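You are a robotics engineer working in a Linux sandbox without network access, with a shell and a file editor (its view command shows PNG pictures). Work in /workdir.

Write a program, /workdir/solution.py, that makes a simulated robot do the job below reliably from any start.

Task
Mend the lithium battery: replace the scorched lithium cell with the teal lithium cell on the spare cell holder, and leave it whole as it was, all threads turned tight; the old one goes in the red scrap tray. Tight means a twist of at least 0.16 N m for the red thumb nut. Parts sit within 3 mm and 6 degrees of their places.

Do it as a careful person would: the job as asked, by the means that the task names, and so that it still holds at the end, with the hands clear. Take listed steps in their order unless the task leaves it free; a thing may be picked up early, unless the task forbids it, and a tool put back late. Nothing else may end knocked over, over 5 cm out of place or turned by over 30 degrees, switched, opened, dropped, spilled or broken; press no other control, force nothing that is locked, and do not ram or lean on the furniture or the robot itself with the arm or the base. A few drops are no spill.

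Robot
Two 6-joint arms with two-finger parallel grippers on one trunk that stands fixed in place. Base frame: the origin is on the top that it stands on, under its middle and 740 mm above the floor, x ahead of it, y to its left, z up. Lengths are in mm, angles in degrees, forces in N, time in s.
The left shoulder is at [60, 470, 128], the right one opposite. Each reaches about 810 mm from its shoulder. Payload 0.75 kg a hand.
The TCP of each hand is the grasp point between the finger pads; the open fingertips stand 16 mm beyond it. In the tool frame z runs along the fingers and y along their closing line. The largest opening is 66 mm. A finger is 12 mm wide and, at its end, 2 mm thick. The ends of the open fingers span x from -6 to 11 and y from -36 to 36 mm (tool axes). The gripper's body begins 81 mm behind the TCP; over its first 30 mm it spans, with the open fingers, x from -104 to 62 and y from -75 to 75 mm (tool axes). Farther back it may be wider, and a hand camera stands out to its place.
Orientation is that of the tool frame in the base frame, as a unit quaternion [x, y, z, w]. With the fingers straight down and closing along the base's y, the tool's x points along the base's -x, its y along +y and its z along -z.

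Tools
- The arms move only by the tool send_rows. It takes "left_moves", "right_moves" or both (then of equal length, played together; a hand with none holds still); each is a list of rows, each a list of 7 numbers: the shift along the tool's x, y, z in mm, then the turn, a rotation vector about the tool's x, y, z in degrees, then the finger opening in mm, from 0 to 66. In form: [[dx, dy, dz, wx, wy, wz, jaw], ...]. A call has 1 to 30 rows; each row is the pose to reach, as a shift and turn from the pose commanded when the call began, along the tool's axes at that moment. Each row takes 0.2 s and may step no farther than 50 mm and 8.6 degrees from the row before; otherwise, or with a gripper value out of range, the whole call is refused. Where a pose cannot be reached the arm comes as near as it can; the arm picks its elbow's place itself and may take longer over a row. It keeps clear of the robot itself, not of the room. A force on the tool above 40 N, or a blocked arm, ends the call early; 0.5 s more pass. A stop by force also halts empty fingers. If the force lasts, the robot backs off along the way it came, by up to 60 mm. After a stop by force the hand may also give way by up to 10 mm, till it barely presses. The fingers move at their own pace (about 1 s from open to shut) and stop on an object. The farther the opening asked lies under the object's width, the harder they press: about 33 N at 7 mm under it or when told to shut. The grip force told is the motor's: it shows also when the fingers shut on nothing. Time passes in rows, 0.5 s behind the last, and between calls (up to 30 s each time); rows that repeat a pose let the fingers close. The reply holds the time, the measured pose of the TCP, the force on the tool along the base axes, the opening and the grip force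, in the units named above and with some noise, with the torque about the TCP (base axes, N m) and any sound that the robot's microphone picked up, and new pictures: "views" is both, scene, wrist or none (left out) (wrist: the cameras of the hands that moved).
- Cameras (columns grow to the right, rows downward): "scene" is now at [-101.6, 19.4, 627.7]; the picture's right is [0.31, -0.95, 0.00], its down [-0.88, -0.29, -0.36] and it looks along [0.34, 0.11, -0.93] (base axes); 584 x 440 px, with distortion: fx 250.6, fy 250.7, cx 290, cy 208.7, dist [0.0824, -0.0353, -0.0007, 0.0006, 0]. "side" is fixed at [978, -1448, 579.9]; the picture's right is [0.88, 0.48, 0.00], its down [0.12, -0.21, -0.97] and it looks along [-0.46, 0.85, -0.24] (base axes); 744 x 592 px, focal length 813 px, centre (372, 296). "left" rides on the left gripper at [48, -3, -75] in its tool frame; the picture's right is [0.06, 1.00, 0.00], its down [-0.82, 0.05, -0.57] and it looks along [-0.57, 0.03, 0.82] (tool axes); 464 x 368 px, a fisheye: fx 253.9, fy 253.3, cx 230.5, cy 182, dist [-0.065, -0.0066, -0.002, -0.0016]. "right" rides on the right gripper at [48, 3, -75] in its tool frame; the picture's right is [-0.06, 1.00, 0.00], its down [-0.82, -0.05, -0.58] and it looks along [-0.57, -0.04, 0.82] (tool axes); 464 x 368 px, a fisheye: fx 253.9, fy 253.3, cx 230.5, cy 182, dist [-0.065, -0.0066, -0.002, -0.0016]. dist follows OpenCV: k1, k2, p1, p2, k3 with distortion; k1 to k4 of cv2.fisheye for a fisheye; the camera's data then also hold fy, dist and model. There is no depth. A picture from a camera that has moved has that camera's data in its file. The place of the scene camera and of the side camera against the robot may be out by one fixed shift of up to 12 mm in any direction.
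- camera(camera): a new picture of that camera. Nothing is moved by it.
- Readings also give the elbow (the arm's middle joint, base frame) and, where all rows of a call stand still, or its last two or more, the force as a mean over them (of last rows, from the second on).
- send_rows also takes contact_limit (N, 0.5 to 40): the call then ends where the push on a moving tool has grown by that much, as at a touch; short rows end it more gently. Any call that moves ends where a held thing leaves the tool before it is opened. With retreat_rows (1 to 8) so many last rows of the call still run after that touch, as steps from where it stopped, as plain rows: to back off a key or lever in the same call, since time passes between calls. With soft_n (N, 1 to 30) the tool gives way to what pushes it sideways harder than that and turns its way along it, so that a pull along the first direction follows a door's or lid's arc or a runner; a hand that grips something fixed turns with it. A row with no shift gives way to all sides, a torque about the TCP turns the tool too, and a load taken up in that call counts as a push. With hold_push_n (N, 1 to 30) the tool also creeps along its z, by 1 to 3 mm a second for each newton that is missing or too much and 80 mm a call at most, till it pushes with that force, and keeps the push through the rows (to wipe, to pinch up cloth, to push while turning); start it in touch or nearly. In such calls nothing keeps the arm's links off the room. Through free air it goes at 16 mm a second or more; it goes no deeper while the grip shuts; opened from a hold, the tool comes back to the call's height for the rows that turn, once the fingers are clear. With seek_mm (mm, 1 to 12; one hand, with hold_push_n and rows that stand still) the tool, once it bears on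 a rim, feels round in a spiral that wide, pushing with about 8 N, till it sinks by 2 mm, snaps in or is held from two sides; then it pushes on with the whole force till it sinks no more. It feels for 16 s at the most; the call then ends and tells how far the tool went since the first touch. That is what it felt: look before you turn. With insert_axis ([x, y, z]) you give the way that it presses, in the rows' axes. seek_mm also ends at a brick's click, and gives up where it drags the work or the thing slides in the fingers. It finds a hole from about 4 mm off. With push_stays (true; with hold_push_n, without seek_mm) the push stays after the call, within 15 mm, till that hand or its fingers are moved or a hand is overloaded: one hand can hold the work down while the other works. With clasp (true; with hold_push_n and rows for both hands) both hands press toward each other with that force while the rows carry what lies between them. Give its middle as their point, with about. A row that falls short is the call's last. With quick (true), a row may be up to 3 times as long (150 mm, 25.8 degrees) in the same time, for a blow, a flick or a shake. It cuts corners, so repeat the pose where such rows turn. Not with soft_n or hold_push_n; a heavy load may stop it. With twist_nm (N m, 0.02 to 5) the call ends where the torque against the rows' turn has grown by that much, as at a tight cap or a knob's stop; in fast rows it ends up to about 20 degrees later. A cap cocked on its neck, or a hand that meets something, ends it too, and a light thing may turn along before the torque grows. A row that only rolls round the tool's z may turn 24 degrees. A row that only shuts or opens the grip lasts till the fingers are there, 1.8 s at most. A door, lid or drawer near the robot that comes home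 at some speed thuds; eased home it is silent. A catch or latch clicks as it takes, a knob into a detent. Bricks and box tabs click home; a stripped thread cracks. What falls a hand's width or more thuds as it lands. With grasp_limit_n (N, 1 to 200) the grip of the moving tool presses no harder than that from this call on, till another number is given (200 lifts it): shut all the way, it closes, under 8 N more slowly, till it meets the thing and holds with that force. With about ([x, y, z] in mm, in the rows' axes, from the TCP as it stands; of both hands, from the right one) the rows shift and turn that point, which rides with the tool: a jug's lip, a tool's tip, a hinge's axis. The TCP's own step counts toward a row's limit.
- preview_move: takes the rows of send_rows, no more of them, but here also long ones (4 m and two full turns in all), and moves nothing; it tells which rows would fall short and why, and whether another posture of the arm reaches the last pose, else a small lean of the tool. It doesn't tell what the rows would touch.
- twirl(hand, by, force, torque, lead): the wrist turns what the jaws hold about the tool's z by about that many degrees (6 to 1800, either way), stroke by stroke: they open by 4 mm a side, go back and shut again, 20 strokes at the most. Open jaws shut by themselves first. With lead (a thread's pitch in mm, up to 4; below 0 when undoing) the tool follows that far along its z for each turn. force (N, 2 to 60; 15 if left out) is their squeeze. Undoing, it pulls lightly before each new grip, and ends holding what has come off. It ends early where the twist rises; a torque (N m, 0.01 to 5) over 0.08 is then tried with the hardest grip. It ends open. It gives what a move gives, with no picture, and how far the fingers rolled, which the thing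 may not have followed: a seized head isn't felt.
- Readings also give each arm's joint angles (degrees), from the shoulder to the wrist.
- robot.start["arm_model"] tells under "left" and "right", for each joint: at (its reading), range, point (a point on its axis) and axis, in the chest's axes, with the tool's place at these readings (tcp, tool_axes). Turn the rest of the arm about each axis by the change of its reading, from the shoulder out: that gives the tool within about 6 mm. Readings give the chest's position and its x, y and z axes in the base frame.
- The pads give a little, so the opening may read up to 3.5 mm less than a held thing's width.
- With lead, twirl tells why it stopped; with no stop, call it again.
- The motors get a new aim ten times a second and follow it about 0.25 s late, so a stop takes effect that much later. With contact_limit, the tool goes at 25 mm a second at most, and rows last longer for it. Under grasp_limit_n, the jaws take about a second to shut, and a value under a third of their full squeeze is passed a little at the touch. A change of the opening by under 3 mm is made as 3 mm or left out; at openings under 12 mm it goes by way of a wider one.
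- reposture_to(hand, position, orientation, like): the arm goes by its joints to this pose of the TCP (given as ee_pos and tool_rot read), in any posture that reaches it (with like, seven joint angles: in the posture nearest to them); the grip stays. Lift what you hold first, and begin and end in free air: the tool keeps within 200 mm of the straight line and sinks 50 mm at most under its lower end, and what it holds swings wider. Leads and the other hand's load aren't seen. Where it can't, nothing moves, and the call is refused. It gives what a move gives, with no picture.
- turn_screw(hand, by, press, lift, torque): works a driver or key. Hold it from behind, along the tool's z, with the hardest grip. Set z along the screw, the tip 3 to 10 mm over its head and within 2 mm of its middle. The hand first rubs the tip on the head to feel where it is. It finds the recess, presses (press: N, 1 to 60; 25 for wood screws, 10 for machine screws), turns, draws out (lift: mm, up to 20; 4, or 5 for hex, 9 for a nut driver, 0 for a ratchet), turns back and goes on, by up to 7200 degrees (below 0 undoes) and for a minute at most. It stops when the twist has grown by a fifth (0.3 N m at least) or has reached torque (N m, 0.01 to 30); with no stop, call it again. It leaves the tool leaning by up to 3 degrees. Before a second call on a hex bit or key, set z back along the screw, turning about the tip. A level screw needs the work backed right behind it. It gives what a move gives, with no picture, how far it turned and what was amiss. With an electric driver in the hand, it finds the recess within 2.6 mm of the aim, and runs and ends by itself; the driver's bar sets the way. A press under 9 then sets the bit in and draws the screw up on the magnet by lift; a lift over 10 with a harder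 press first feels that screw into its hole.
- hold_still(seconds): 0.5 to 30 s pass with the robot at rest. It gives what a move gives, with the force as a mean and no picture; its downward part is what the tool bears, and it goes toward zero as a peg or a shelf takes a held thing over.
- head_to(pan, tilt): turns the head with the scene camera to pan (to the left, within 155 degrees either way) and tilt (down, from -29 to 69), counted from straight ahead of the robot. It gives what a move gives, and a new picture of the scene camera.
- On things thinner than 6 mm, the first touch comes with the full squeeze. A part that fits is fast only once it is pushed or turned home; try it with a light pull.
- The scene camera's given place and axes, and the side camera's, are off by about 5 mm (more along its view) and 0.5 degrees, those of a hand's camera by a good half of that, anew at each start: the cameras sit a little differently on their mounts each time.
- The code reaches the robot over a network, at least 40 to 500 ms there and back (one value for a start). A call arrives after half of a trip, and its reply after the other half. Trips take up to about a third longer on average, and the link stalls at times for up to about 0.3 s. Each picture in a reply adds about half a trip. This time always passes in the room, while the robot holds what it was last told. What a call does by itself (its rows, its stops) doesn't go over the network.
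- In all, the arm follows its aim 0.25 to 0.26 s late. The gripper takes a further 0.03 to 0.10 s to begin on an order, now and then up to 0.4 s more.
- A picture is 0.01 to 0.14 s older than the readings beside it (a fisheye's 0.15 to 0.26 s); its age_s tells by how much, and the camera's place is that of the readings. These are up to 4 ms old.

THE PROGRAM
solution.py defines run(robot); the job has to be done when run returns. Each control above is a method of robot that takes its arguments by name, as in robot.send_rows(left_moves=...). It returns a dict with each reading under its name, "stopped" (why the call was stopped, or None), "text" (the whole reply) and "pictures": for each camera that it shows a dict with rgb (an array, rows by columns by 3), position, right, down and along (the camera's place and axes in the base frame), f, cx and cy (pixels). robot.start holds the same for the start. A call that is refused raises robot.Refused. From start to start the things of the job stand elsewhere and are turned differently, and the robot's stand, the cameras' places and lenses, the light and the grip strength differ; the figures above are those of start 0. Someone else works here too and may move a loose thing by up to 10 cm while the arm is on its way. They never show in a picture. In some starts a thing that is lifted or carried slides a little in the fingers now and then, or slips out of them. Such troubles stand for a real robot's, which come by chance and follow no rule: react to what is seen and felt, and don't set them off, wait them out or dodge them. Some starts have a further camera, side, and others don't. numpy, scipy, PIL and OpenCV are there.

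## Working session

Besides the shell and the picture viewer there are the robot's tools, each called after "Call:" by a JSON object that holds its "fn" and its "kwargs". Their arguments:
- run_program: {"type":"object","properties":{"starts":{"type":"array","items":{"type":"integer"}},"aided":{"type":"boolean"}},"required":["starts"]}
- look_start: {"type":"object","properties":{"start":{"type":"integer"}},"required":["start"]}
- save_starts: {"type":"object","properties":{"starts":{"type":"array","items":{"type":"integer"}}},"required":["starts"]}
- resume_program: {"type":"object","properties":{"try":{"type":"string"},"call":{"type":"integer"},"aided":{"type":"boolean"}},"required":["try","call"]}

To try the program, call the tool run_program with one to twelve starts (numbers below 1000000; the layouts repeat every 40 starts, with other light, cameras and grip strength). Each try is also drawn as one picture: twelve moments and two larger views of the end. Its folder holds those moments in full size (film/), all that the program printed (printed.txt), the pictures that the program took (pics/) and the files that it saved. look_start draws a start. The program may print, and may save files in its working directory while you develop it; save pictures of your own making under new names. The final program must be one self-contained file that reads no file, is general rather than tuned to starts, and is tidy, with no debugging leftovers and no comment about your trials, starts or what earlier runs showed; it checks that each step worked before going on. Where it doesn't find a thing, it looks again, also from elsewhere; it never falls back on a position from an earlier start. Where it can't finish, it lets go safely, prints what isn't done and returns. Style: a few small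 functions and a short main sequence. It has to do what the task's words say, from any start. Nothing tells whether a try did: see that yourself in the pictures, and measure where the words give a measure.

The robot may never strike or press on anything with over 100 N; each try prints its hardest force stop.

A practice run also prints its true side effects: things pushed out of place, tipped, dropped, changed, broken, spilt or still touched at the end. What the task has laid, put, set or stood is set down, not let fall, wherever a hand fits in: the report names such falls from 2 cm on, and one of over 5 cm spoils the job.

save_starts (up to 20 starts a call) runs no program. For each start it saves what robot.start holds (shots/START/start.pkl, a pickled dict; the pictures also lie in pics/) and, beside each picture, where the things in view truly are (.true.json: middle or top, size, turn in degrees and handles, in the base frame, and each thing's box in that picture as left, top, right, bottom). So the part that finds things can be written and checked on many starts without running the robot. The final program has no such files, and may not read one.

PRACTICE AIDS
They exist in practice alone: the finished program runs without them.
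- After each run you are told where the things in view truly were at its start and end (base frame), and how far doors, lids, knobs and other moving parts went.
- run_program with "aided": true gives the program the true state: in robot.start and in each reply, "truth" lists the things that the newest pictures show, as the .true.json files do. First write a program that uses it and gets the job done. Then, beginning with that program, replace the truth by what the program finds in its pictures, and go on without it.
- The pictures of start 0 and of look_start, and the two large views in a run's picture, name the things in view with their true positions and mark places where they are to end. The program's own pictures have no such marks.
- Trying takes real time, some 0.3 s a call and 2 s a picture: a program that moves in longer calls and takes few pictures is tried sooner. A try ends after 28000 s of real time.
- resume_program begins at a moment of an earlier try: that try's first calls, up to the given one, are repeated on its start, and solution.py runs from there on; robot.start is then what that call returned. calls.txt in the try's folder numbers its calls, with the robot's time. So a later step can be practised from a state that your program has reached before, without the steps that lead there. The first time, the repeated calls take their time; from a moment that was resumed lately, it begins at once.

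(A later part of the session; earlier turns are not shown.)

```bash
cd /workdir; python3 - <<'E'
import pickle,cv2,numpy as np
for k in range(4):
    ims=[]
    for s in range(k*10,k*10+12):
        st=pickle.load(open(f'shots/{s%40}/start.pkl','rb'))
        a=st['pictures']['scene']['rgb'][:,:,::-1].copy()
        cv2.putText(a,str(s),(5,25),0,0.9,(0,255,255),2)
        ims.append(a)
    g=np.vstack([np.hstack(ims[i*3:i*3+3]) for i in range(4)])
    cv2.imwrite(f'v/g{k}.png',g)
E
```

```text
(no output)
```

View /workdir/v/g0.png

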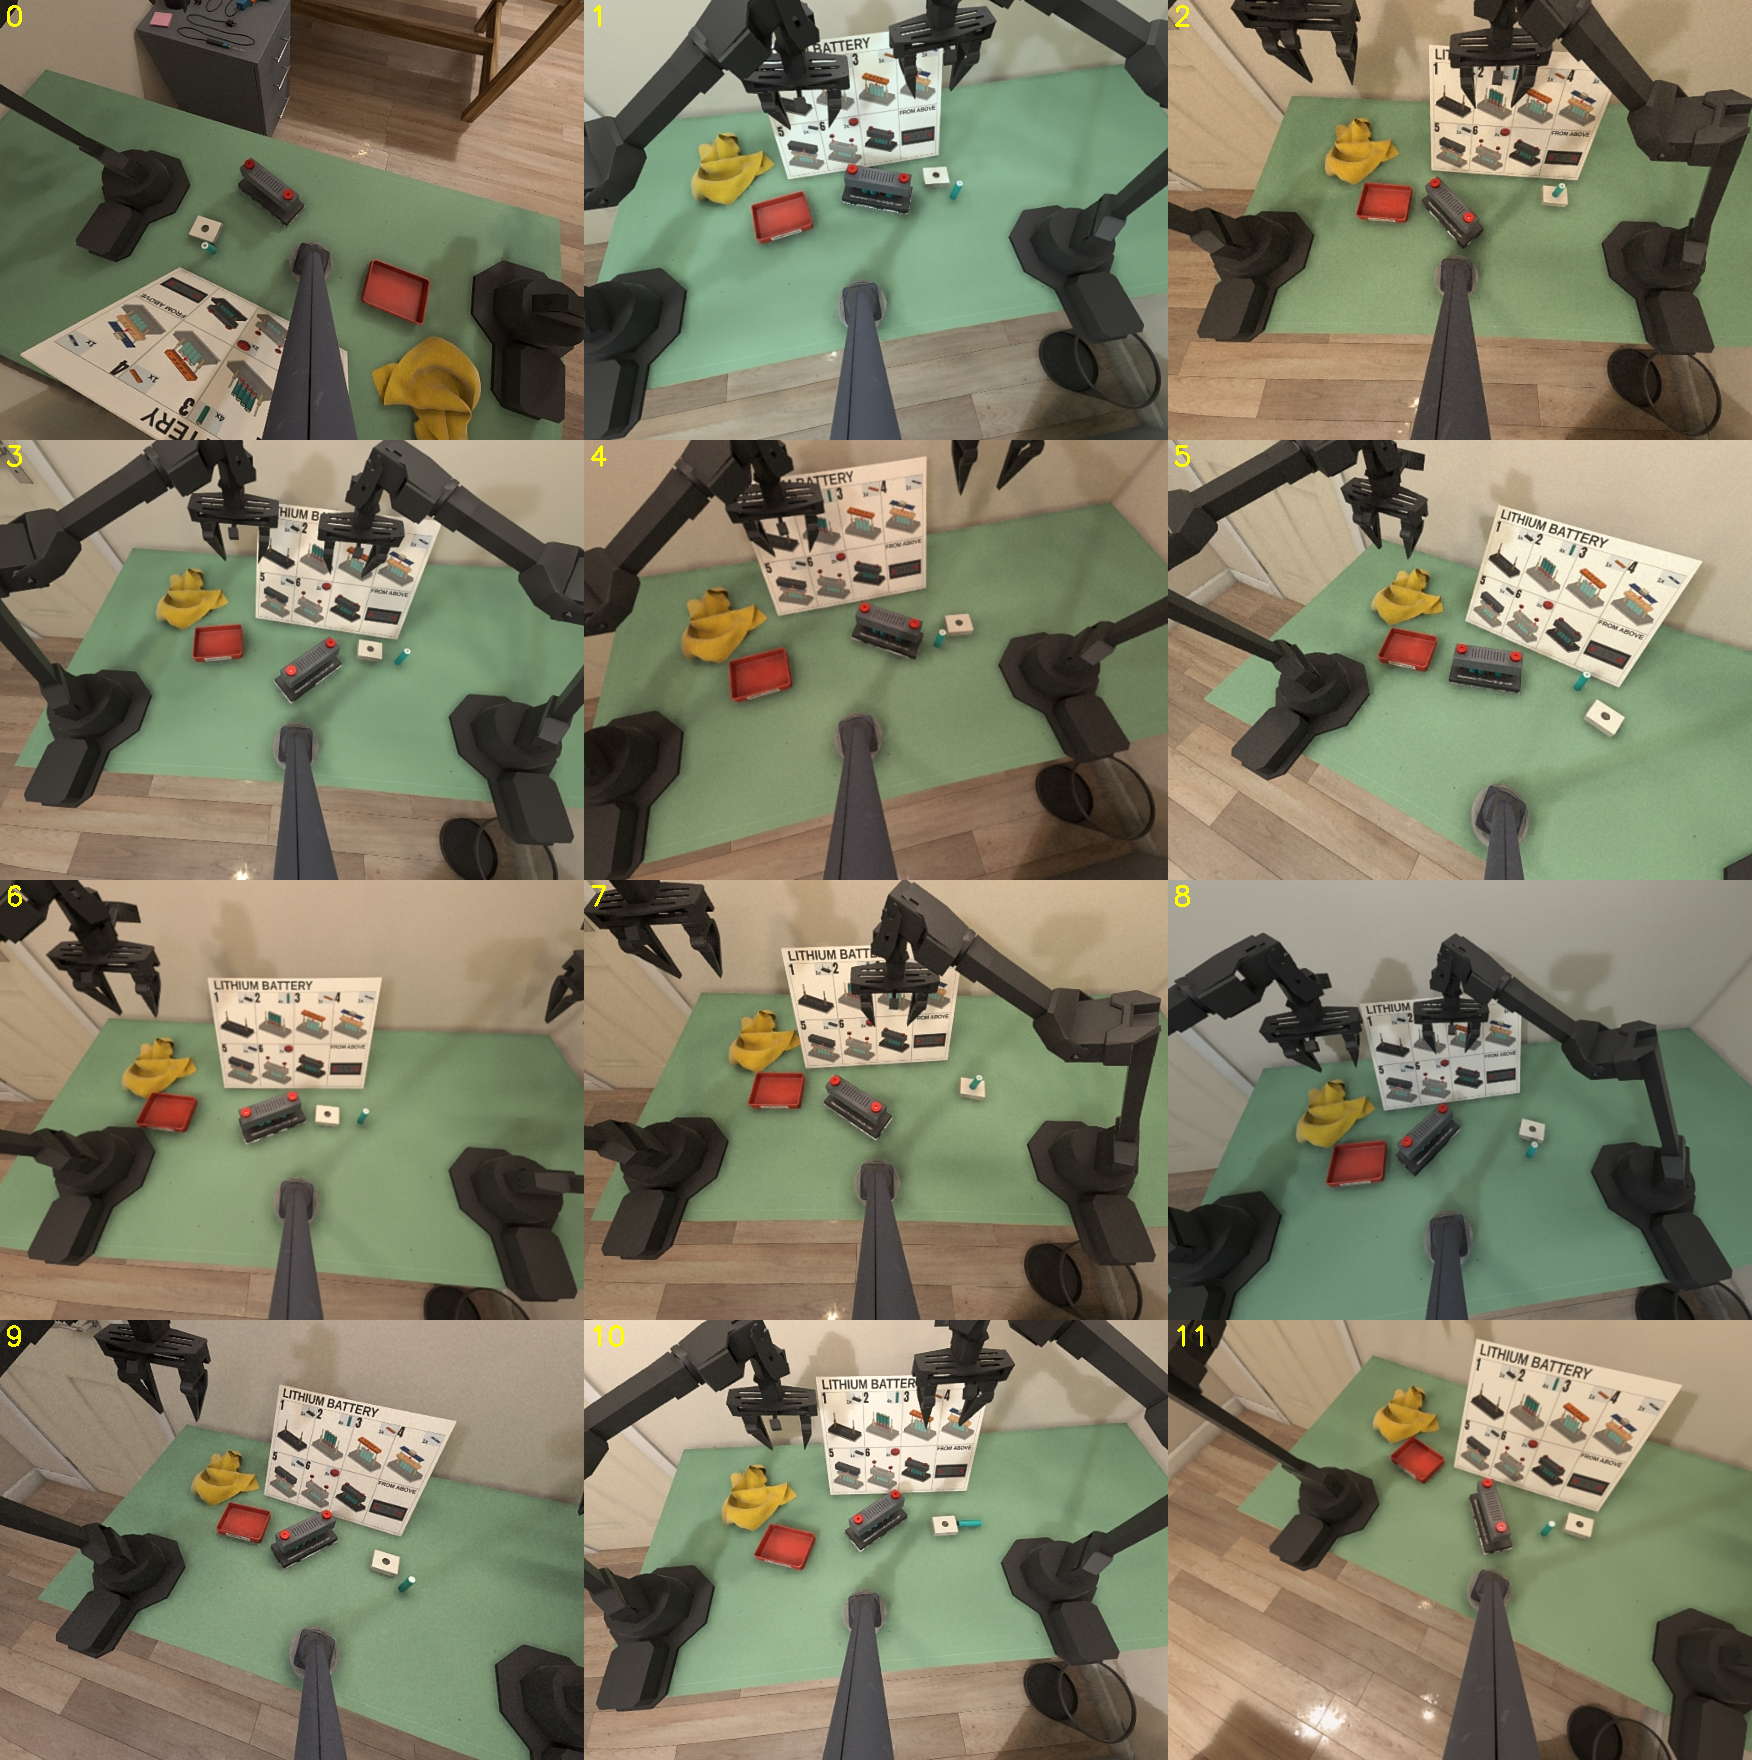

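```bash
cd /workdir; python3 - <<'E'
import pickle,cv2,numpy as np
ims=[]
for s in [12,14,17,20,23,24,30,29,19]:
    st=pickle.load(open(f'shots/{s%40}/start.pkl','rb'))
    a=st['pictures']['scene']['rgb'][:,:,::-1].copy()
    cv2.putText(a,str(s),(5,25),0,0.9,(0,255,255),2)
    ims.append(a)
g=np.vstack([np.hstack(ims[i*3:i*3+3]) for i in range(3)])
cv2.imwrite(f'v/g1.png',g)
for s in range(40):
    st=pickle.load(open(f'shots/{s%40}/start.pkl','rb'))
    p=st['pictures']
    print(s,st['head pan, tilt'],p['scene']['position'],p['scene']['f'],p['scene']['rgb'].shape,st['left_ee_pos'],st['left_tool_rot'],st['right_ee_pos'],st['right_tool_rot'],p['left']['f'],p['left']['rgb'].shape, p['side']['position'])
E
```

```text
0 [18.3, 68.8] [-101.6   19.4  627.7] 250.6 (440, 584, 3) [364.5, 430.3, 285.5] [0.0, 1.0, 0.001, -0.004] [395.7, -469.9, 204.3] [0.0, 1.0, -0.001, -0.006] 253.9 (368, 464, 3) [  978.  -1448.    579.9]
1 [-9.6, 62.4] [-90.  -11.9 635. ] 276.4 (440, 584, 3) [286.0, 49.0, 271.9] [0.001, 1.0, 0.005, -0.003] [306.8, -177.7, 289.6] [-0.002, 1.0, -0.005, -0.003] 253.9 (368, 464, 3) [-296.8  413.2  563.5]
2 [1.2, 65.7] [-93.9   1.3 631. ] 248.7 (440, 584, 3) [278.4, 219.3, 331.8] [0.0, 1.0, 0.003, -0.003] [284.7, -56.8, 287.1] [-0.001, 1.0, -0.004, -0.002] 253.9 (368, 464, 3) [-202.1  567.6  625.3]
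3 [3.9, 60.0] [-85.7   5.  638.1] 250.7 (440, 584, 3) [328.5, 133.5, 268.1] [0.0, 1.0, 0.005, -0.003] [341.3, -95.1, 238.8] [-0.001, 1.0, -0.005, -0.003] 253.9 (368, 464, 3) [-189.7 -304.4  818.6]
4 [-12.0, 62.9] [-91.3 -14.7 634.4] 266.7 (440, 584, 3) [349.2, 61.9, 238.0] [0.0, 1.0, 0.006, -0.004] [308.2, -283.6, 340.8] [-0.001, 1.0, -0.003, -0.003] 253.9 (368, 464, 3) [-246.3  431.9  693.1]
5 [26.0, 55.0] [-87.2  35.5 644.8] 288.5 (440, 584, 3) [308.7, 372.5, 281.3] [0.001, 1.0, 0.002, -0.003] [395.5, -470.3, 204.6] [0.001, 1.0, -0.001, -0.005] 253.9 (368, 464, 3) [-366.8 -484.5  745.1]
6 [4.1, 58.5] [-83.8   5.4 640. ] 241.2 (440, 584, 3) [277.8, 313.2, 318.7] [0.0, 1.0, 0.003, -0.003] [300.3, -470.3, 314.7] [-0.001, 1.0, 0.0, -0.003] 253.9 (368, 464, 3) [-363.8 -593.2  725.1]
7 [0.1, 61.3] [-8.730e+01  1.000e-01  6.365e+02] 249.1 (440, 584, 3) [286.4, 305.6, 350.2] [-0.001, 1.0, 0.003, -0.002] [289.0, -27.1, 237.9] [-0.001, 1.0, -0.007, -0.003] 253.9 (368, 464, 3) [-181.2  599.3  629.1]
8 [-7.1, 53.0] [-77.2 -10.4 647.8] 247.9 (440, 584, 3) [301.9, 185.6, 272.9] [0.001, 1.0, 0.004, -0.004] [350.7, -50.6, 238.5] [0.0, 1.0, -0.005, -0.004] 253.9 (368, 464, 3) [-270.4 -556.4 1044.7]
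9 [17.7, 57.2] [-85.5  23.7 641.8] 255.5 (440, 584, 3) [253.9, 333.0, 361.7] [0.0, 1.0, 0.003, -0.003] [395.7, -469.5, 204.6] [0.001, 1.0, 0.0, -0.004] 253.9 (368, 464, 3) [-277.8 -450.7  823.3]
10 [-5.5, 62.1] [-88.8  -6.9 635.4] 243.4 (440, 584, 3) [329.3, 131.6, 239.7] [0.001, 1.0, 0.004, -0.004] [303.0, -184.7, 304.1] [-0.002, 1.0, -0.003, -0.003] 253.9 (368, 464, 3) [-251.2 -564.2  629.7]
11 [24.2, 67.4] [-102.    26.   629.1] 246.4 (440, 584, 3) [338.4, 469.2, 337.5] [0.001, 1.0, 0.0, -0.004] [396.3, -470.5, 205.2] [-0.002, 1.0, -0.002, -0.003] 253.9 (368, 464, 3) [-337.3  536.8  801.6]
12 [6.3, 68.8] [-98.9   6.9 627.7] 237.9 (440, 584, 3) [340.8, 97.3, 239.0] [0.001, 1.0, 0.005, -0.004] [322.3, -146.8, 240.0] [-0.001, 1.0, -0.004, -0.002] 253.9 (368, 464, 3) [-198.2 -514.   701.9]
13 [27.8, 55.6] [-89.1  37.4 644. ] 244.9 (440, 584, 3) [283.4, 308.8, 331.1] [-0.001, 1.0, 0.004, -0.003] [395.6, -469.8, 204.4] [0.0, 1.0, -0.001, -0.005] 253.9 (368, 464, 3) [-191.7  447.8  860.8]
14 [-0.1, 68.8] [-9.840e+01 -1.000e-01  6.277e+02] 289.4 (440, 584, 3) [396.7, 469.5, 258.2] [-0.001, 1.0, 0.001, -0.004] [302.8, -323.3, 263.3] [-0.001, 1.0, -0.002, -0.004] 253.9 (368, 464, 3) [-151.7 1401.2 1180.9]
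15 [12.0, 68.8] [-99.8  12.8 627.7] 239.2 (440, 584, 3) [342.4, 403.6, 335.5] [0.001, 1.0, 0.001, -0.004] [396.3, -470.4, 205.1] [0.001, 1.0, -0.001, -0.003] 253.9 (368, 464, 3) [-262.2  627.6  687. ]
16 [-6.4, 65.3] [-93.6  -7.5 631.6] 237.9 (440, 584, 3) [340.4, 312.2, 240.1] [0.0, 1.0, 0.003, -0.005] [288.6, -32.0, 237.7] [-0.001, 1.0, -0.007, -0.004] 253.9 (368, 464, 3) [ 313.8 1144.3  561.1]
17 [4.7, 65.1] [-93.2   5.5 631.8] 284.6 (440, 584, 3) [325.9, 139.4, 239.3] [0.0, 1.0, 0.005, -0.003] [270.3, -105.8, 288.1] [-0.001, 1.0, -0.005, -0.003] 253.9 (368, 464, 3) [-246.8  591.7 1072.9]
18 [-2.4, 68.8] [-98.5  -2.6 627.7] 265.9 (440, 584, 3) [307.4, 176.9, 240.8] [0.0, 1.0, 0.003, -0.002] [344.7, -81.2, 238.2] [-0.001, 1.0, -0.006, -0.004] 253.9 (368, 464, 3) [-291.1  585.3  491.5]
19 [10.8, 61.8] [-89.5  13.4 635.7] 303.5 (440, 584, 3) [269.2, 400.6, 304.7] [0.0, 1.0, 0.002, -0.003] [395.8, -469.8, 204.7] [-0.003, 1.0, -0.002, -0.005] 253.9 (368, 464, 3) [-425.   704.6  321.2]
20 [-2.3, 60.9] [-87.   -3.  636.9] 244.5 (440, 584, 3) [314.3, 164.2, 265.1] [0.001, 1.0, 0.004, -0.003] [333.9, -118.9, 239.1] [-0.001, 1.0, -0.005, -0.004] 253.9 (368, 464, 3) [-330.1  525.2 1085.8]
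21 [7.7, 56.5] [-81.6  10.6 642.8] 266.5 (440, 584, 3) [347.2, 233.4, 239.9] [0.0, 1.0, 0.003, -0.004] [348.9, -61.9, 238.3] [-0.001, 1.0, -0.005, -0.004] 253.9 (368, 464, 3) [-448.5 -586.7  945.4]
22 [14.0, 59.8] [-87.5  18.1 638.3] 263.5 (440, 584, 3) [343.2, 282.1, 240.7] [0.001, 1.0, 0.003, -0.003] [288.2, -34.7, 257.7] [-0.001, 1.0, -0.007, -0.003] 253.9 (368, 464, 3) [-204.5 -302.9  722.1]
23 [27.3, 68.8] [-105.3   28.2  627.7] 237.2 (440, 584, 3) [353.5, 486.1, 302.2] [0.0, 1.0, 0.001, -0.004] [395.8, -469.3, 204.5] [0.001, 1.0, 0.0, -0.005] 253.9 (368, 464, 3) [ 604.7 -550.   839. ]
24 [20.2, 66.5] [-99.1  22.5 630.1] 248.3 (440, 584, 3) [395.5, 470.8, 204.5] [0.0, 1.0, 0.001, -0.005] [321.3, -380.8, 346.0] [0.0, 1.0, -0.002, -0.004] 253.9 (368, 464, 3) [527.1 711.1 709.3]
25 [-13.9, 61.3] [-89.5 -17.5 636.5] 248.9 (440, 584, 3) [347.0, 73.9, 238.3] [0.0, 1.0, 0.006, -0.004] [378.4, -382.2, 283.5] [0.0, 1.0, -0.002, -0.003] 253.9 (368, 464, 3) [ 140.3 -862.   426.5]
26 [-4.8, 46.1] [-69.1  -7.6 658.2] 241.5 (440, 584, 3) [270.9, 104.1, 284.8] [0.0, 1.0, 0.005, -0.003] [296.3, -195.0, 290.4] [-0.001, 1.0, -0.003, -0.002] 253.9 (368, 464, 3) [ 519.4 -561.8  685.4]
27 [-3.6, 64.0] [-91.4  -4.2 633.1] 247.4 (440, 584, 3) [310.1, 281.7, 294.3] [0.0, 1.0, 0.003, -0.003] [350.2, -54.1, 238.2] [-0.001, 1.0, -0.005, -0.004] 253.9 (368, 464, 3) [-251.8  652.9  573.9]
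28 [-10.0, 68.8] [-99.4 -10.8 627.7] 308.7 (440, 584, 3) [352.3, 43.9, 238.4] [-0.001, 1.0, 0.006, -0.003] [330.3, -257.3, 269.6] [-0.001, 1.0, -0.004, -0.003] 253.9 (368, 464, 3) [-318.5 -510.8  586.3]
29 [-3.7, 61.1] [-87.3  -4.7 636.6] 239.9 (440, 584, 3) [337.8, 372.2, 285.3] [0.0, 1.0, 0.002, -0.003] [395.9, -469.9, 204.3] [0.001, 1.0, -0.001, -0.005] 253.9 (368, 464, 3) [-382.9  467.9  754. ]
30 [-15.4, 68.8] [-100.6  -16.4  627.7] 247.5 (440, 584, 3) [349.0, 397.6, 293.6] [0.0, 1.0, 0.001, -0.004] [395.7, -470.1, 204.3] [0.0, 1.0, 0.001, -0.005] 253.9 (368, 464, 3) [  966.1 -1004.3  1298.9]
31 [1.7, 68.8] [-98.5   1.8 627.7] 238.1 (440, 584, 3) [373.5, 339.9, 283.1] [0.0, 1.0, 0.002, -0.005] [290.2, -6.4, 238.4] [-0.001, 1.0, -0.006, -0.003] 253.9 (368, 464, 3) [-138.7 -304.9  833.7]
32 [10.5, 68.8] [-99.5  11.1 627.7] 294.2 (440, 584, 3) [306.2, 177.9, 239.7] [0.0, 1.0, 0.004, -0.003] [347.1, -72.5, 238.4] [-0.001, 1.0, -0.006, -0.004] 253.9 (368, 464, 3) [-152.6  579.8  714.3]
33 [4.2, 63.7] [-91.1   5.1 633.4] 255.1 (440, 584, 3) [302.0, 290.1, 344.8] [0.001, 1.0, 0.003, -0.003] [290.1, -12.6, 238.4] [-0.001, 1.0, -0.006, -0.003] 253.9 (368, 464, 3) [-111.2  498.7  733.9]
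34 [-0.6, 63.2] [-90.1  -0.9 634.1] 308.6 (440, 584, 3) [295.3, 196.0, 291.3] [0.0, 1.0, 0.003, -0.002] [289.1, -23.2, 237.8] [-0.002, 1.0, -0.007, -0.003] 253.9 (368, 464, 3) [-238.   525.5  639.7]
35 [11.8, 62.7] [-90.8  14.4 634.7] 274.3 (440, 584, 3) [332.8, 120.6, 239.6] [0.001, 1.0, 0.004, -0.004] [333.1, -120.4, 239.3] [-0.001, 1.0, -0.005, -0.004] 253.9 (368, 464, 3) [-408.2 -430.5  313.2]
36 [-10.3, 60.7] [-87.7 -13.2 637.2] 289.3 (440, 584, 3) [328.1, 134.5, 239.2] [0.0, 1.0, 0.005, -0.004] [330.2, -128.1, 239.3] [0.0, 1.0, -0.005, -0.003] 253.9 (368, 464, 3) [-459.1  441.1  312.7]
37 [9.1, 68.8] [-99.2   9.7 627.7] 304.2 (440, 584, 3) [324.7, 338.1, 331.4] [0.0, 1.0, 0.003, -0.003] [288.9, -26.9, 237.9] [-0.001, 1.0, -0.007, -0.004] 253.9 (368, 464, 3) [-181.4 -280.1  769.6]
38 [8.7, 60.5] [-87.2  11.1 637.4] 249.5 (440, 584, 3) [342.9, 91.3, 238.3] [0.0, 1.0, 0.005, -0.004] [302.7, -183.9, 267.7] [-0.001, 1.0, -0.005, -0.003] 253.9 (368, 464, 3) [-391.7  577.  1043.1]
39 [5.0, 60.6] [-86.6   6.3 637.3] 242.2 (440, 584, 3) [291.2, 300.1, 331.3] [0.001, 1.0, 0.002, -0.003] [349.7, -58.3, 237.6] [-0.001, 1.0, -0.007, -0.004] 253.9 (368, 464, 3) [-96.8 611.3 647.1]
```

View /workdir/v/g1.png

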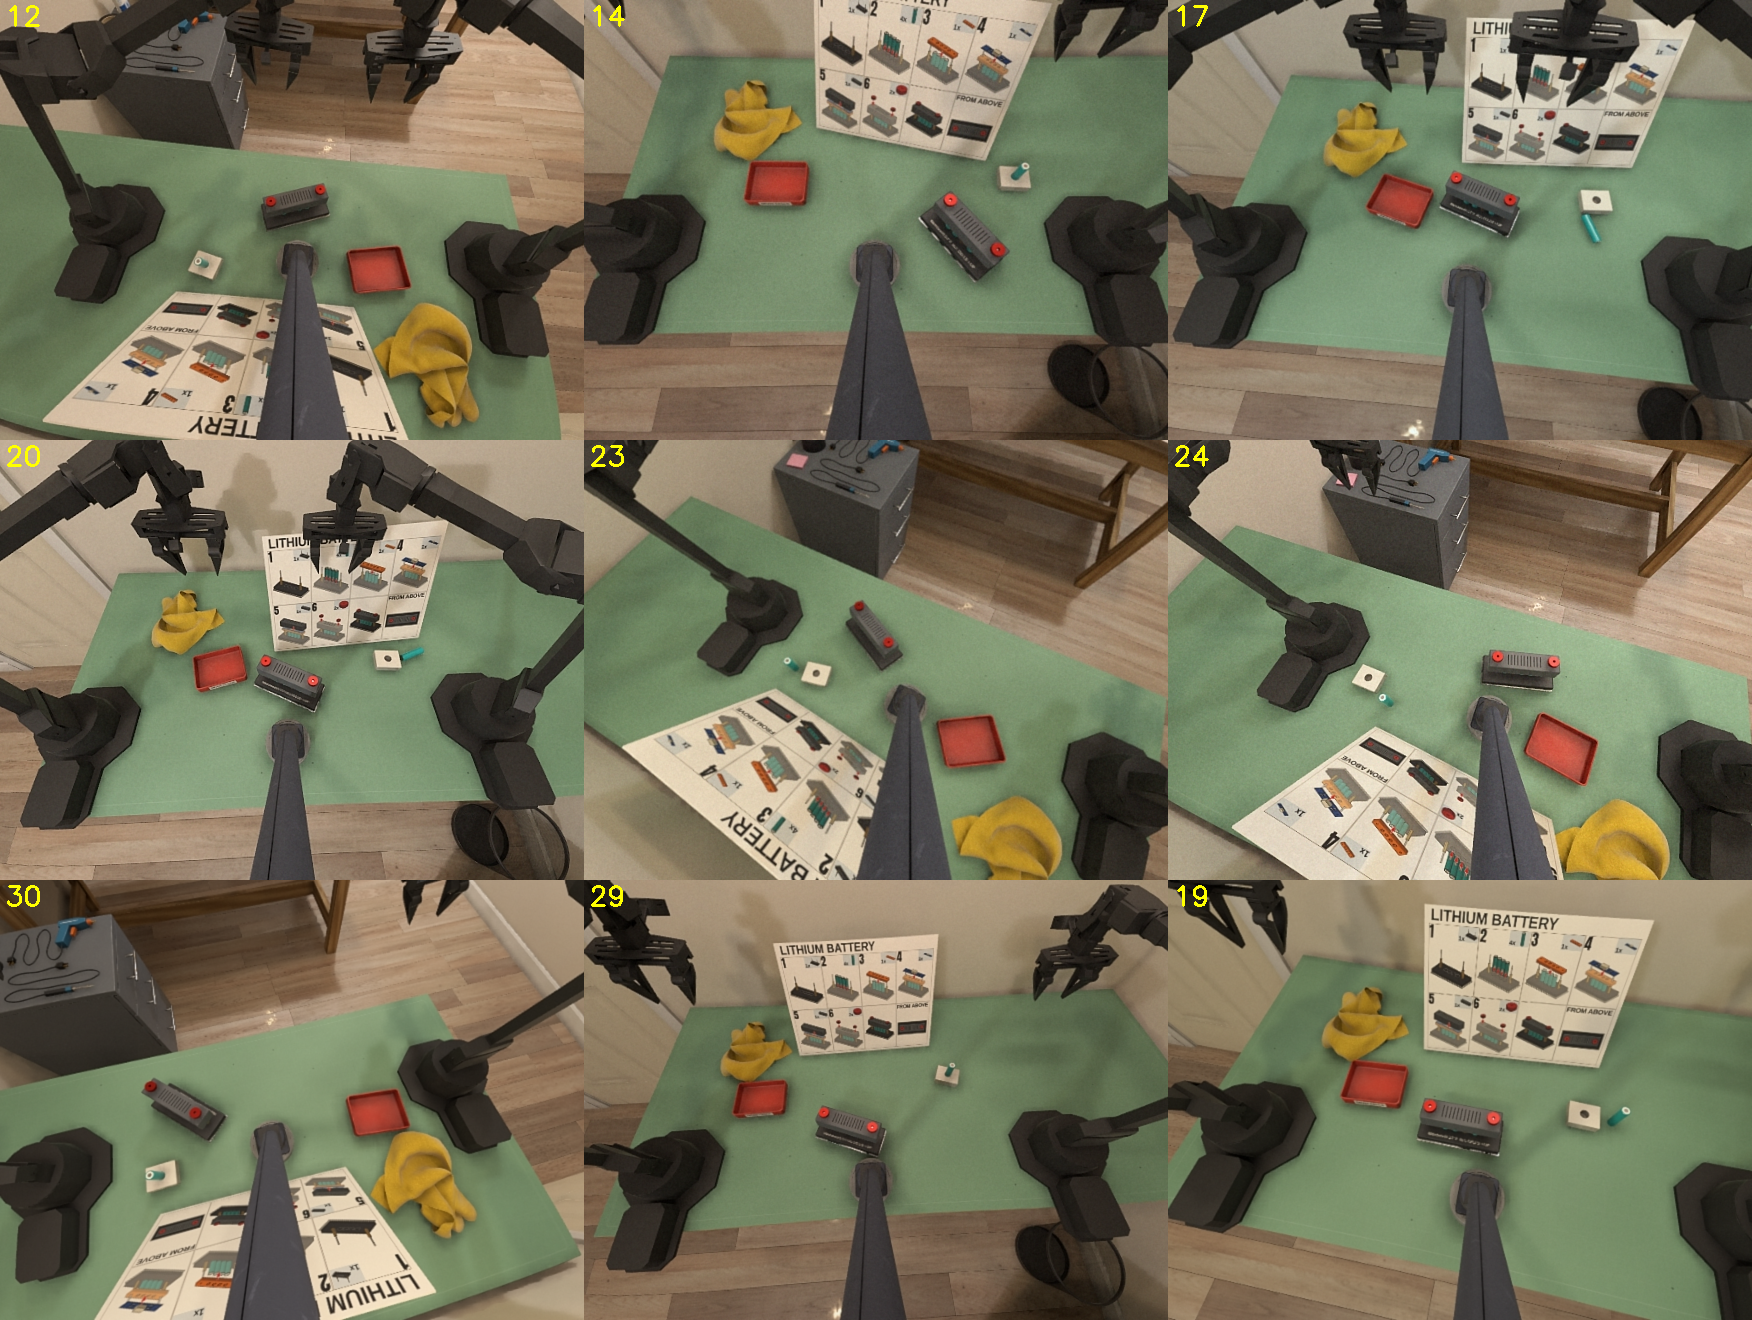

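```bash
cd /workdir; mkdir -p src; cat > src/base0.py <<'E'
import numpy as np, cv2, pickle
from scipy.spatial.transform import Rotation as Rot
np.set_printoptions(precision=2, suppress=True, linewidth=200)
def down(yaw):
    return Rot.from_euler('z', yaw, degrees=True) * Rot.from_quat([0, 1, 0, 0])
class Arm:
    def __init__(s, robot, side):
        s.r, s.side, s.jaw = robot, side, 66
        s.take(robot.start)
    def take(s, rep):
        s.rep = rep
        s.p = np.array(rep[s.side + '_ee_pos']); s.R = Rot.from_quat(rep[s.side + '_tool_rot'])
        s.F = np.array(rep[s.side + '_wrist_force']); s.M = np.array(rep[s.side + '_moment']); s.w = rep[s.side + '_width']
        s.q = np.array(rep[s.side + '_joint angles'])
        return rep
    def rows(s, rows, **k):
        return s.take(s.r.send_rows(**{s.side + '_moves': [list(map(float, x)) for x in rows]}, **k))
    def by(s, d, dR=None, step=30, **k):
        d = s.R.inv().apply(d)
        w = np.zeros(3) if dR is None else s.R.inv().apply(dR.as_rotvec(degrees=True))
        n = int(max(1, np.ceil(np.linalg.norm(d) / step), np.ceil(np.linalg.norm(w) / 8)))
        return s.rows([[*(d * (i + 1) / n), *(w * (i + 1) / n), s.jaw] for i in range(n)], **k)
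    def to(s, p, R=None, **k):
        return s.by(np.array(p) - s.p, None if R is None else R * s.R.inv(), **k)
    def grip(s, jaw, **k):
        s.jaw = jaw
        return s.rows([[0, 0, 0, 0, 0, 0, jaw]] * 2, **k)
    def show(s, tag=''):
        print(tag, 't', s.rep['time'], 'p', s.p, 'r', (s.R * down(0).inv()).as_rotvec(degrees=True), 'F', s.F, 'M', s.M, 'w', s.w, 'q', s.q, s.rep['stopped'])
LOG = []
def shot(arm, tag=''):
    rep = arm.r.camera(camera=arm.side)
    LOG.append(dict(tag=tag, side=arm.side, rep=rep, p=arm.p, R=arm.R.as_matrix(), q=arm.q, w=arm.w))
    pickle.dump(LOG, open('log.pkl', 'wb'))
    return rep
def thing(rep, name):
    t = rep['truth']
    t = t['things'] if isinstance(t, dict) else t
    return [o for o in t if o['name'] == name]
E
cat src/base0.py > solution.py; cat >> solution.py <<'E'
def run(robot):
    print(robot.start['truth'])
    print([m for m in dir(robot) if not m.startswith('_')])
    b = thing(robot.start, 'battery base')[0]
    c = np.array(b['centre']); yaw = b['yaw']
    a = Arm(robot, 'right'); l = Arm(robot, 'left')
    l.to([300, 400, 330]); print(l.rep['text'])
    y0 = yaw + 180
    tgt = [c[0], c[1], 220]
    for i in range(3):
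        a.to(tgt, down(y0)); a.show('to')
    rep = shot(a, 'along'); print(rep['text']); print({k: v for k, v in rep.items() if k not in ('text', 'pictures')})
    for i in range(8):
        a.by([1, 0, 0]); a.show('x+1')
    for i in range(12):
        a.by([-1, 0, 0]); a.show('x-1')
    for i in range(8):
        a.by([0, 1, 0]); a.show('y+1')
    for i in range(12):
        a.by([0, -1, 0]); a.show('y-1')
    for i in range(8):
        a.by([0, 0, 1]); a.show('z+1')
    for i in range(12):
        a.by([0, 0, -1]); a.show('z-1')
    for z in (180, 140):
        for i in range(2): a.to([c[0], c[1], z], down(y0)); a.show('to')
        shot(a, 'along')
    a.grip(20); shot(a, 'jaw20'); a.grip(0); shot(a, 'jaw0'); a.grip(66)
    for y in (y0 + 45, y0 + 90, y0 - 45, y0 - 90):
        for i in range(2): a.to([c[0], c[1], 160], down(y)); a.show('to')
        shot(a, 'yaw')
    robot.camera(camera='scene'); robot.camera(camera='side')
E
```

```text
(no output)
```

Call:
{"fn": "run_program", "kwargs": {"starts": [2], "aided": true}}

```text
start 2: the program ran to its end; ended at 78 s after 90 calls; force stops 0; side effects: none; picture: runs/003_start2/film.png
truly, at the start (base frame, mm): battery base middle [164.0, 17.0, 52.0], turned -137.0 degrees; teal lithium cell middle [187.0, 38.0, 41.0], turned -137.0 degrees; teal lithium cell middle [172.0, 24.0, 41.0], turned -137.0 degrees; teal lithium cell middle [230.0, -263.0, 37.0], turned -94.0 degrees; teal lithium cell middle [141.0, -5.0, 41.0], turned -137.0 degrees; grey battery hood middle [164.0, 17.0, 78.0], turned -137.0 degrees; red thumb nut middle [208.0, 58.0, 102.0], turned -137.0 degrees; red thumb nut middle [120.0, -24.0, 102.0], turned -137.0 degrees; scorched lithium cell middle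 [156.0, 10.0, 41.0], turned -137.0 degrees; red scrap tray top [194.0, 197.0, 4.0], turned -93.0 degrees; battery leaflet middle [393.0, -133.0, 133.0], turned -93.0 degrees; red scrap tray middle [194.0, 197.0, 14.0], turned -93.0 degrees; yellow polishing cloth middle [373.0, 310.0, 18.0], its own corners [[447.0, 290.0, 1.0], [462.0, 374.0, 7.0], [289.0, 288.0, 1.0], [364.0, 185.0, 1.0]], 29% lying open; spare cell holder middle [230.0, -263.0, 11.0], turned -94.0 degrees
truly, at the end (base frame, mm): battery base middle [164.0, 17.0, 52.0], turned -137.0 degrees; teal lithium cell middle [187.0, 38.0, 41.0], turned -137.0 degrees; teal lithium cell middle [172.0, 24.0, 41.0], turned -137.0 degrees; teal lithium cell middle [230.0, -263.0, 37.0], turned -94.0 degrees; teal lithium cell middle [141.0, -5.0, 41.0], turned -137.0 degrees; grey battery hood middle [164.0, 17.0, 78.0], turned -137.0 degrees; red thumb nut middle [208.0, 58.0, 102.0], turned -137.0 degrees; red thumb nut middle [120.0, -24.0, 102.0], turned -137.0 degrees; scorched lithium cell middle [156.0, 10.0, 41.0], turned -137.0 degrees; red scrap tray top [194.0, 197.0, 4.0], turned -93.0 degrees; red scrap tray middle [194.0, 197.0, 14.0], turned -93.0 degrees; battery leaflet middle [393.0, -133.0, 133.0], turned -93.0 degrees; spare cell holder middle [230.0, -263.0, 11.0], turned -94.0 degrees; yellow polishing cloth middle [373.0, 310.0, 18.0], its own corners [[447.0, 290.0, 1.0], [462.0, 374.0, 7.0], [289.0, 288.0, 1.0], [364.0, 185.0, 1.0]], 29% lying open
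4 10.2] M [-0.44  0.08  0.03] w 66.0 q [ 78.3  31.4   0.   48.5   0.2 101.9  34.9] None
z-1 t 53.1 p [160.1  16.2 206. ] r [-1.29  1.17 43.32] F [ 3.7 23.3  7.5] M [-0.43  0.04  0.01] w 66.0 q [ 78.3  31.4   0.   48.5   0.2 101.9  34.9] None
z-1 t 53.9 p [160.2  16.4 205. ] r [-1.29  1.17 43.32] F [ 4.5 25.3  9.8] M [-0.44  0.08 -0.02] w 66.0 q [ 78.3  31.4   0.   48.7   0.2 101.6  34.9] None
z-1 t 54.8 p [160.5  16.3 204. ] r [-1.29  1.17 43.32] F [ 4.1 25.6  9.2] M [-0.44  0.08 -0.04] w 66.0 q [ 78.3  31.4   0.   48.9   0.2 101.5  34.9] None
z-1 t 55.6 p [160.1  16.1 200.8] r [-1.64  1.29 43.32] F [ 4.1 27.9  9.6] M [-0.45  0.09 -0.05] w 66.0 q [ 78.3  31.4   0.   49.7   0.2 101.1  34.9] None
to t 56.4 p [162.4  17.1 178.7] r [-0.23 -0.12 42.96] F [ 5.  26.5  6.7] M [-0.3   0.17  0.02] w 66.0 q [78.2 29.3  0.  57.3 -0.1 93.6 35.1] None
to t 57.2 p [165.1  16.7 178.5] r [ 0.   -0.12 42.96] F [ 4.5 25.1  6.2] M [-0.46  0.01 -0.03] w 66.0 q [77.8 29.1  0.  57.6  0.  93.2 34.8] None
to t 58.4 p [165.   17.2 143.5] r [ 0.35 -0.23 43.07] F [ 5.3 24.3  4.3] M [-0.42 -0.01  0.05] w 66.0 q [77.8 29.   0.  64.5  0.  86.1 34.8] None
to t 59.2 p [163.9  17.4 142.6] r [ 0.59  0.   43.07] F [ 2.6 11.8  0.6] M [ 0.23 -0.17  0.05] w 66.0 q [77.8 29.   0.  64.7  0.3 85.9 34.8] None
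to t 66.2 p [163.8  15.4 159.4] r [-0.13  0.13 87.57] F [ -2.2 -12.   -8. ] M [ 0.43 -0.13 -0.01] w 66.0 q [77.9 28.8  0.  61.8  0.  89.5 -9.7] None
to t 67.1 p [164.3  17.1 163.7] r [ 0.25 -0.38 87.89] F [ -2.7 -14.7  -8.5] M [ 0.46 -0.09 -0.02] w 66.0 q [ 77.9  28.8   0.   61.    0.   89.8 -10. ] None
to t 69.1 p [164.1  16.9 164.1] r [  0.15  -0.44 132.97] F [-0.1  0.1  1.2] M [-0.42  0.07 -0.01] w 66.0 q [ 78.   28.8   0.   60.9   0.   90.  -55.1] None
to t 69.9 p [164.5  17.5 164. ] r [ -0.    -0.73 133.33] F [0.4 3.  4. ] M [-0.32  0.18 -0.05] w 66.0 q [ 78.   28.8   0.   60.9  -0.2  89.8 -55.3] None
to t 74.1 p [163.8  17.1 161.2] r [ 0.11 -0.23 -1.6 ] F [1.7 6.7 6.3] M [-0.46 -0.02  0.  ] w 66.0 q [78.  29.   0.  61.1 -0.1 89.7 79.6] None
to t 74.9 p [163.8  17.  161. ] r [ 0.11 -0.23 -2.06] F [-1.5 -8.7 -0.1] M [ 0.07 -0.12  0.04] w 66.0 q [78.  29.   0.  61.1 -0.1 89.7 80. ] None
to t 76.9 p [162.2  17.3 159.7] r [ -0.12   0.24 -46.77] F [-0.5  1.3  4.1] M [-0.13 -0.03  0.03] w 66.0 q [ 78.   29.2   0.   61.1   0.3  89.7 124.7] None
to t 77.7 p [163.4  17.2 159.4] r [ -0.12   0.   -47.13] F [-1.5 -7.7  0.5] M [0.17 0.08 0.02] w 66.0 q [ 78.   29.2   0.   61.1   0.1  89.7 125. ] None
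```

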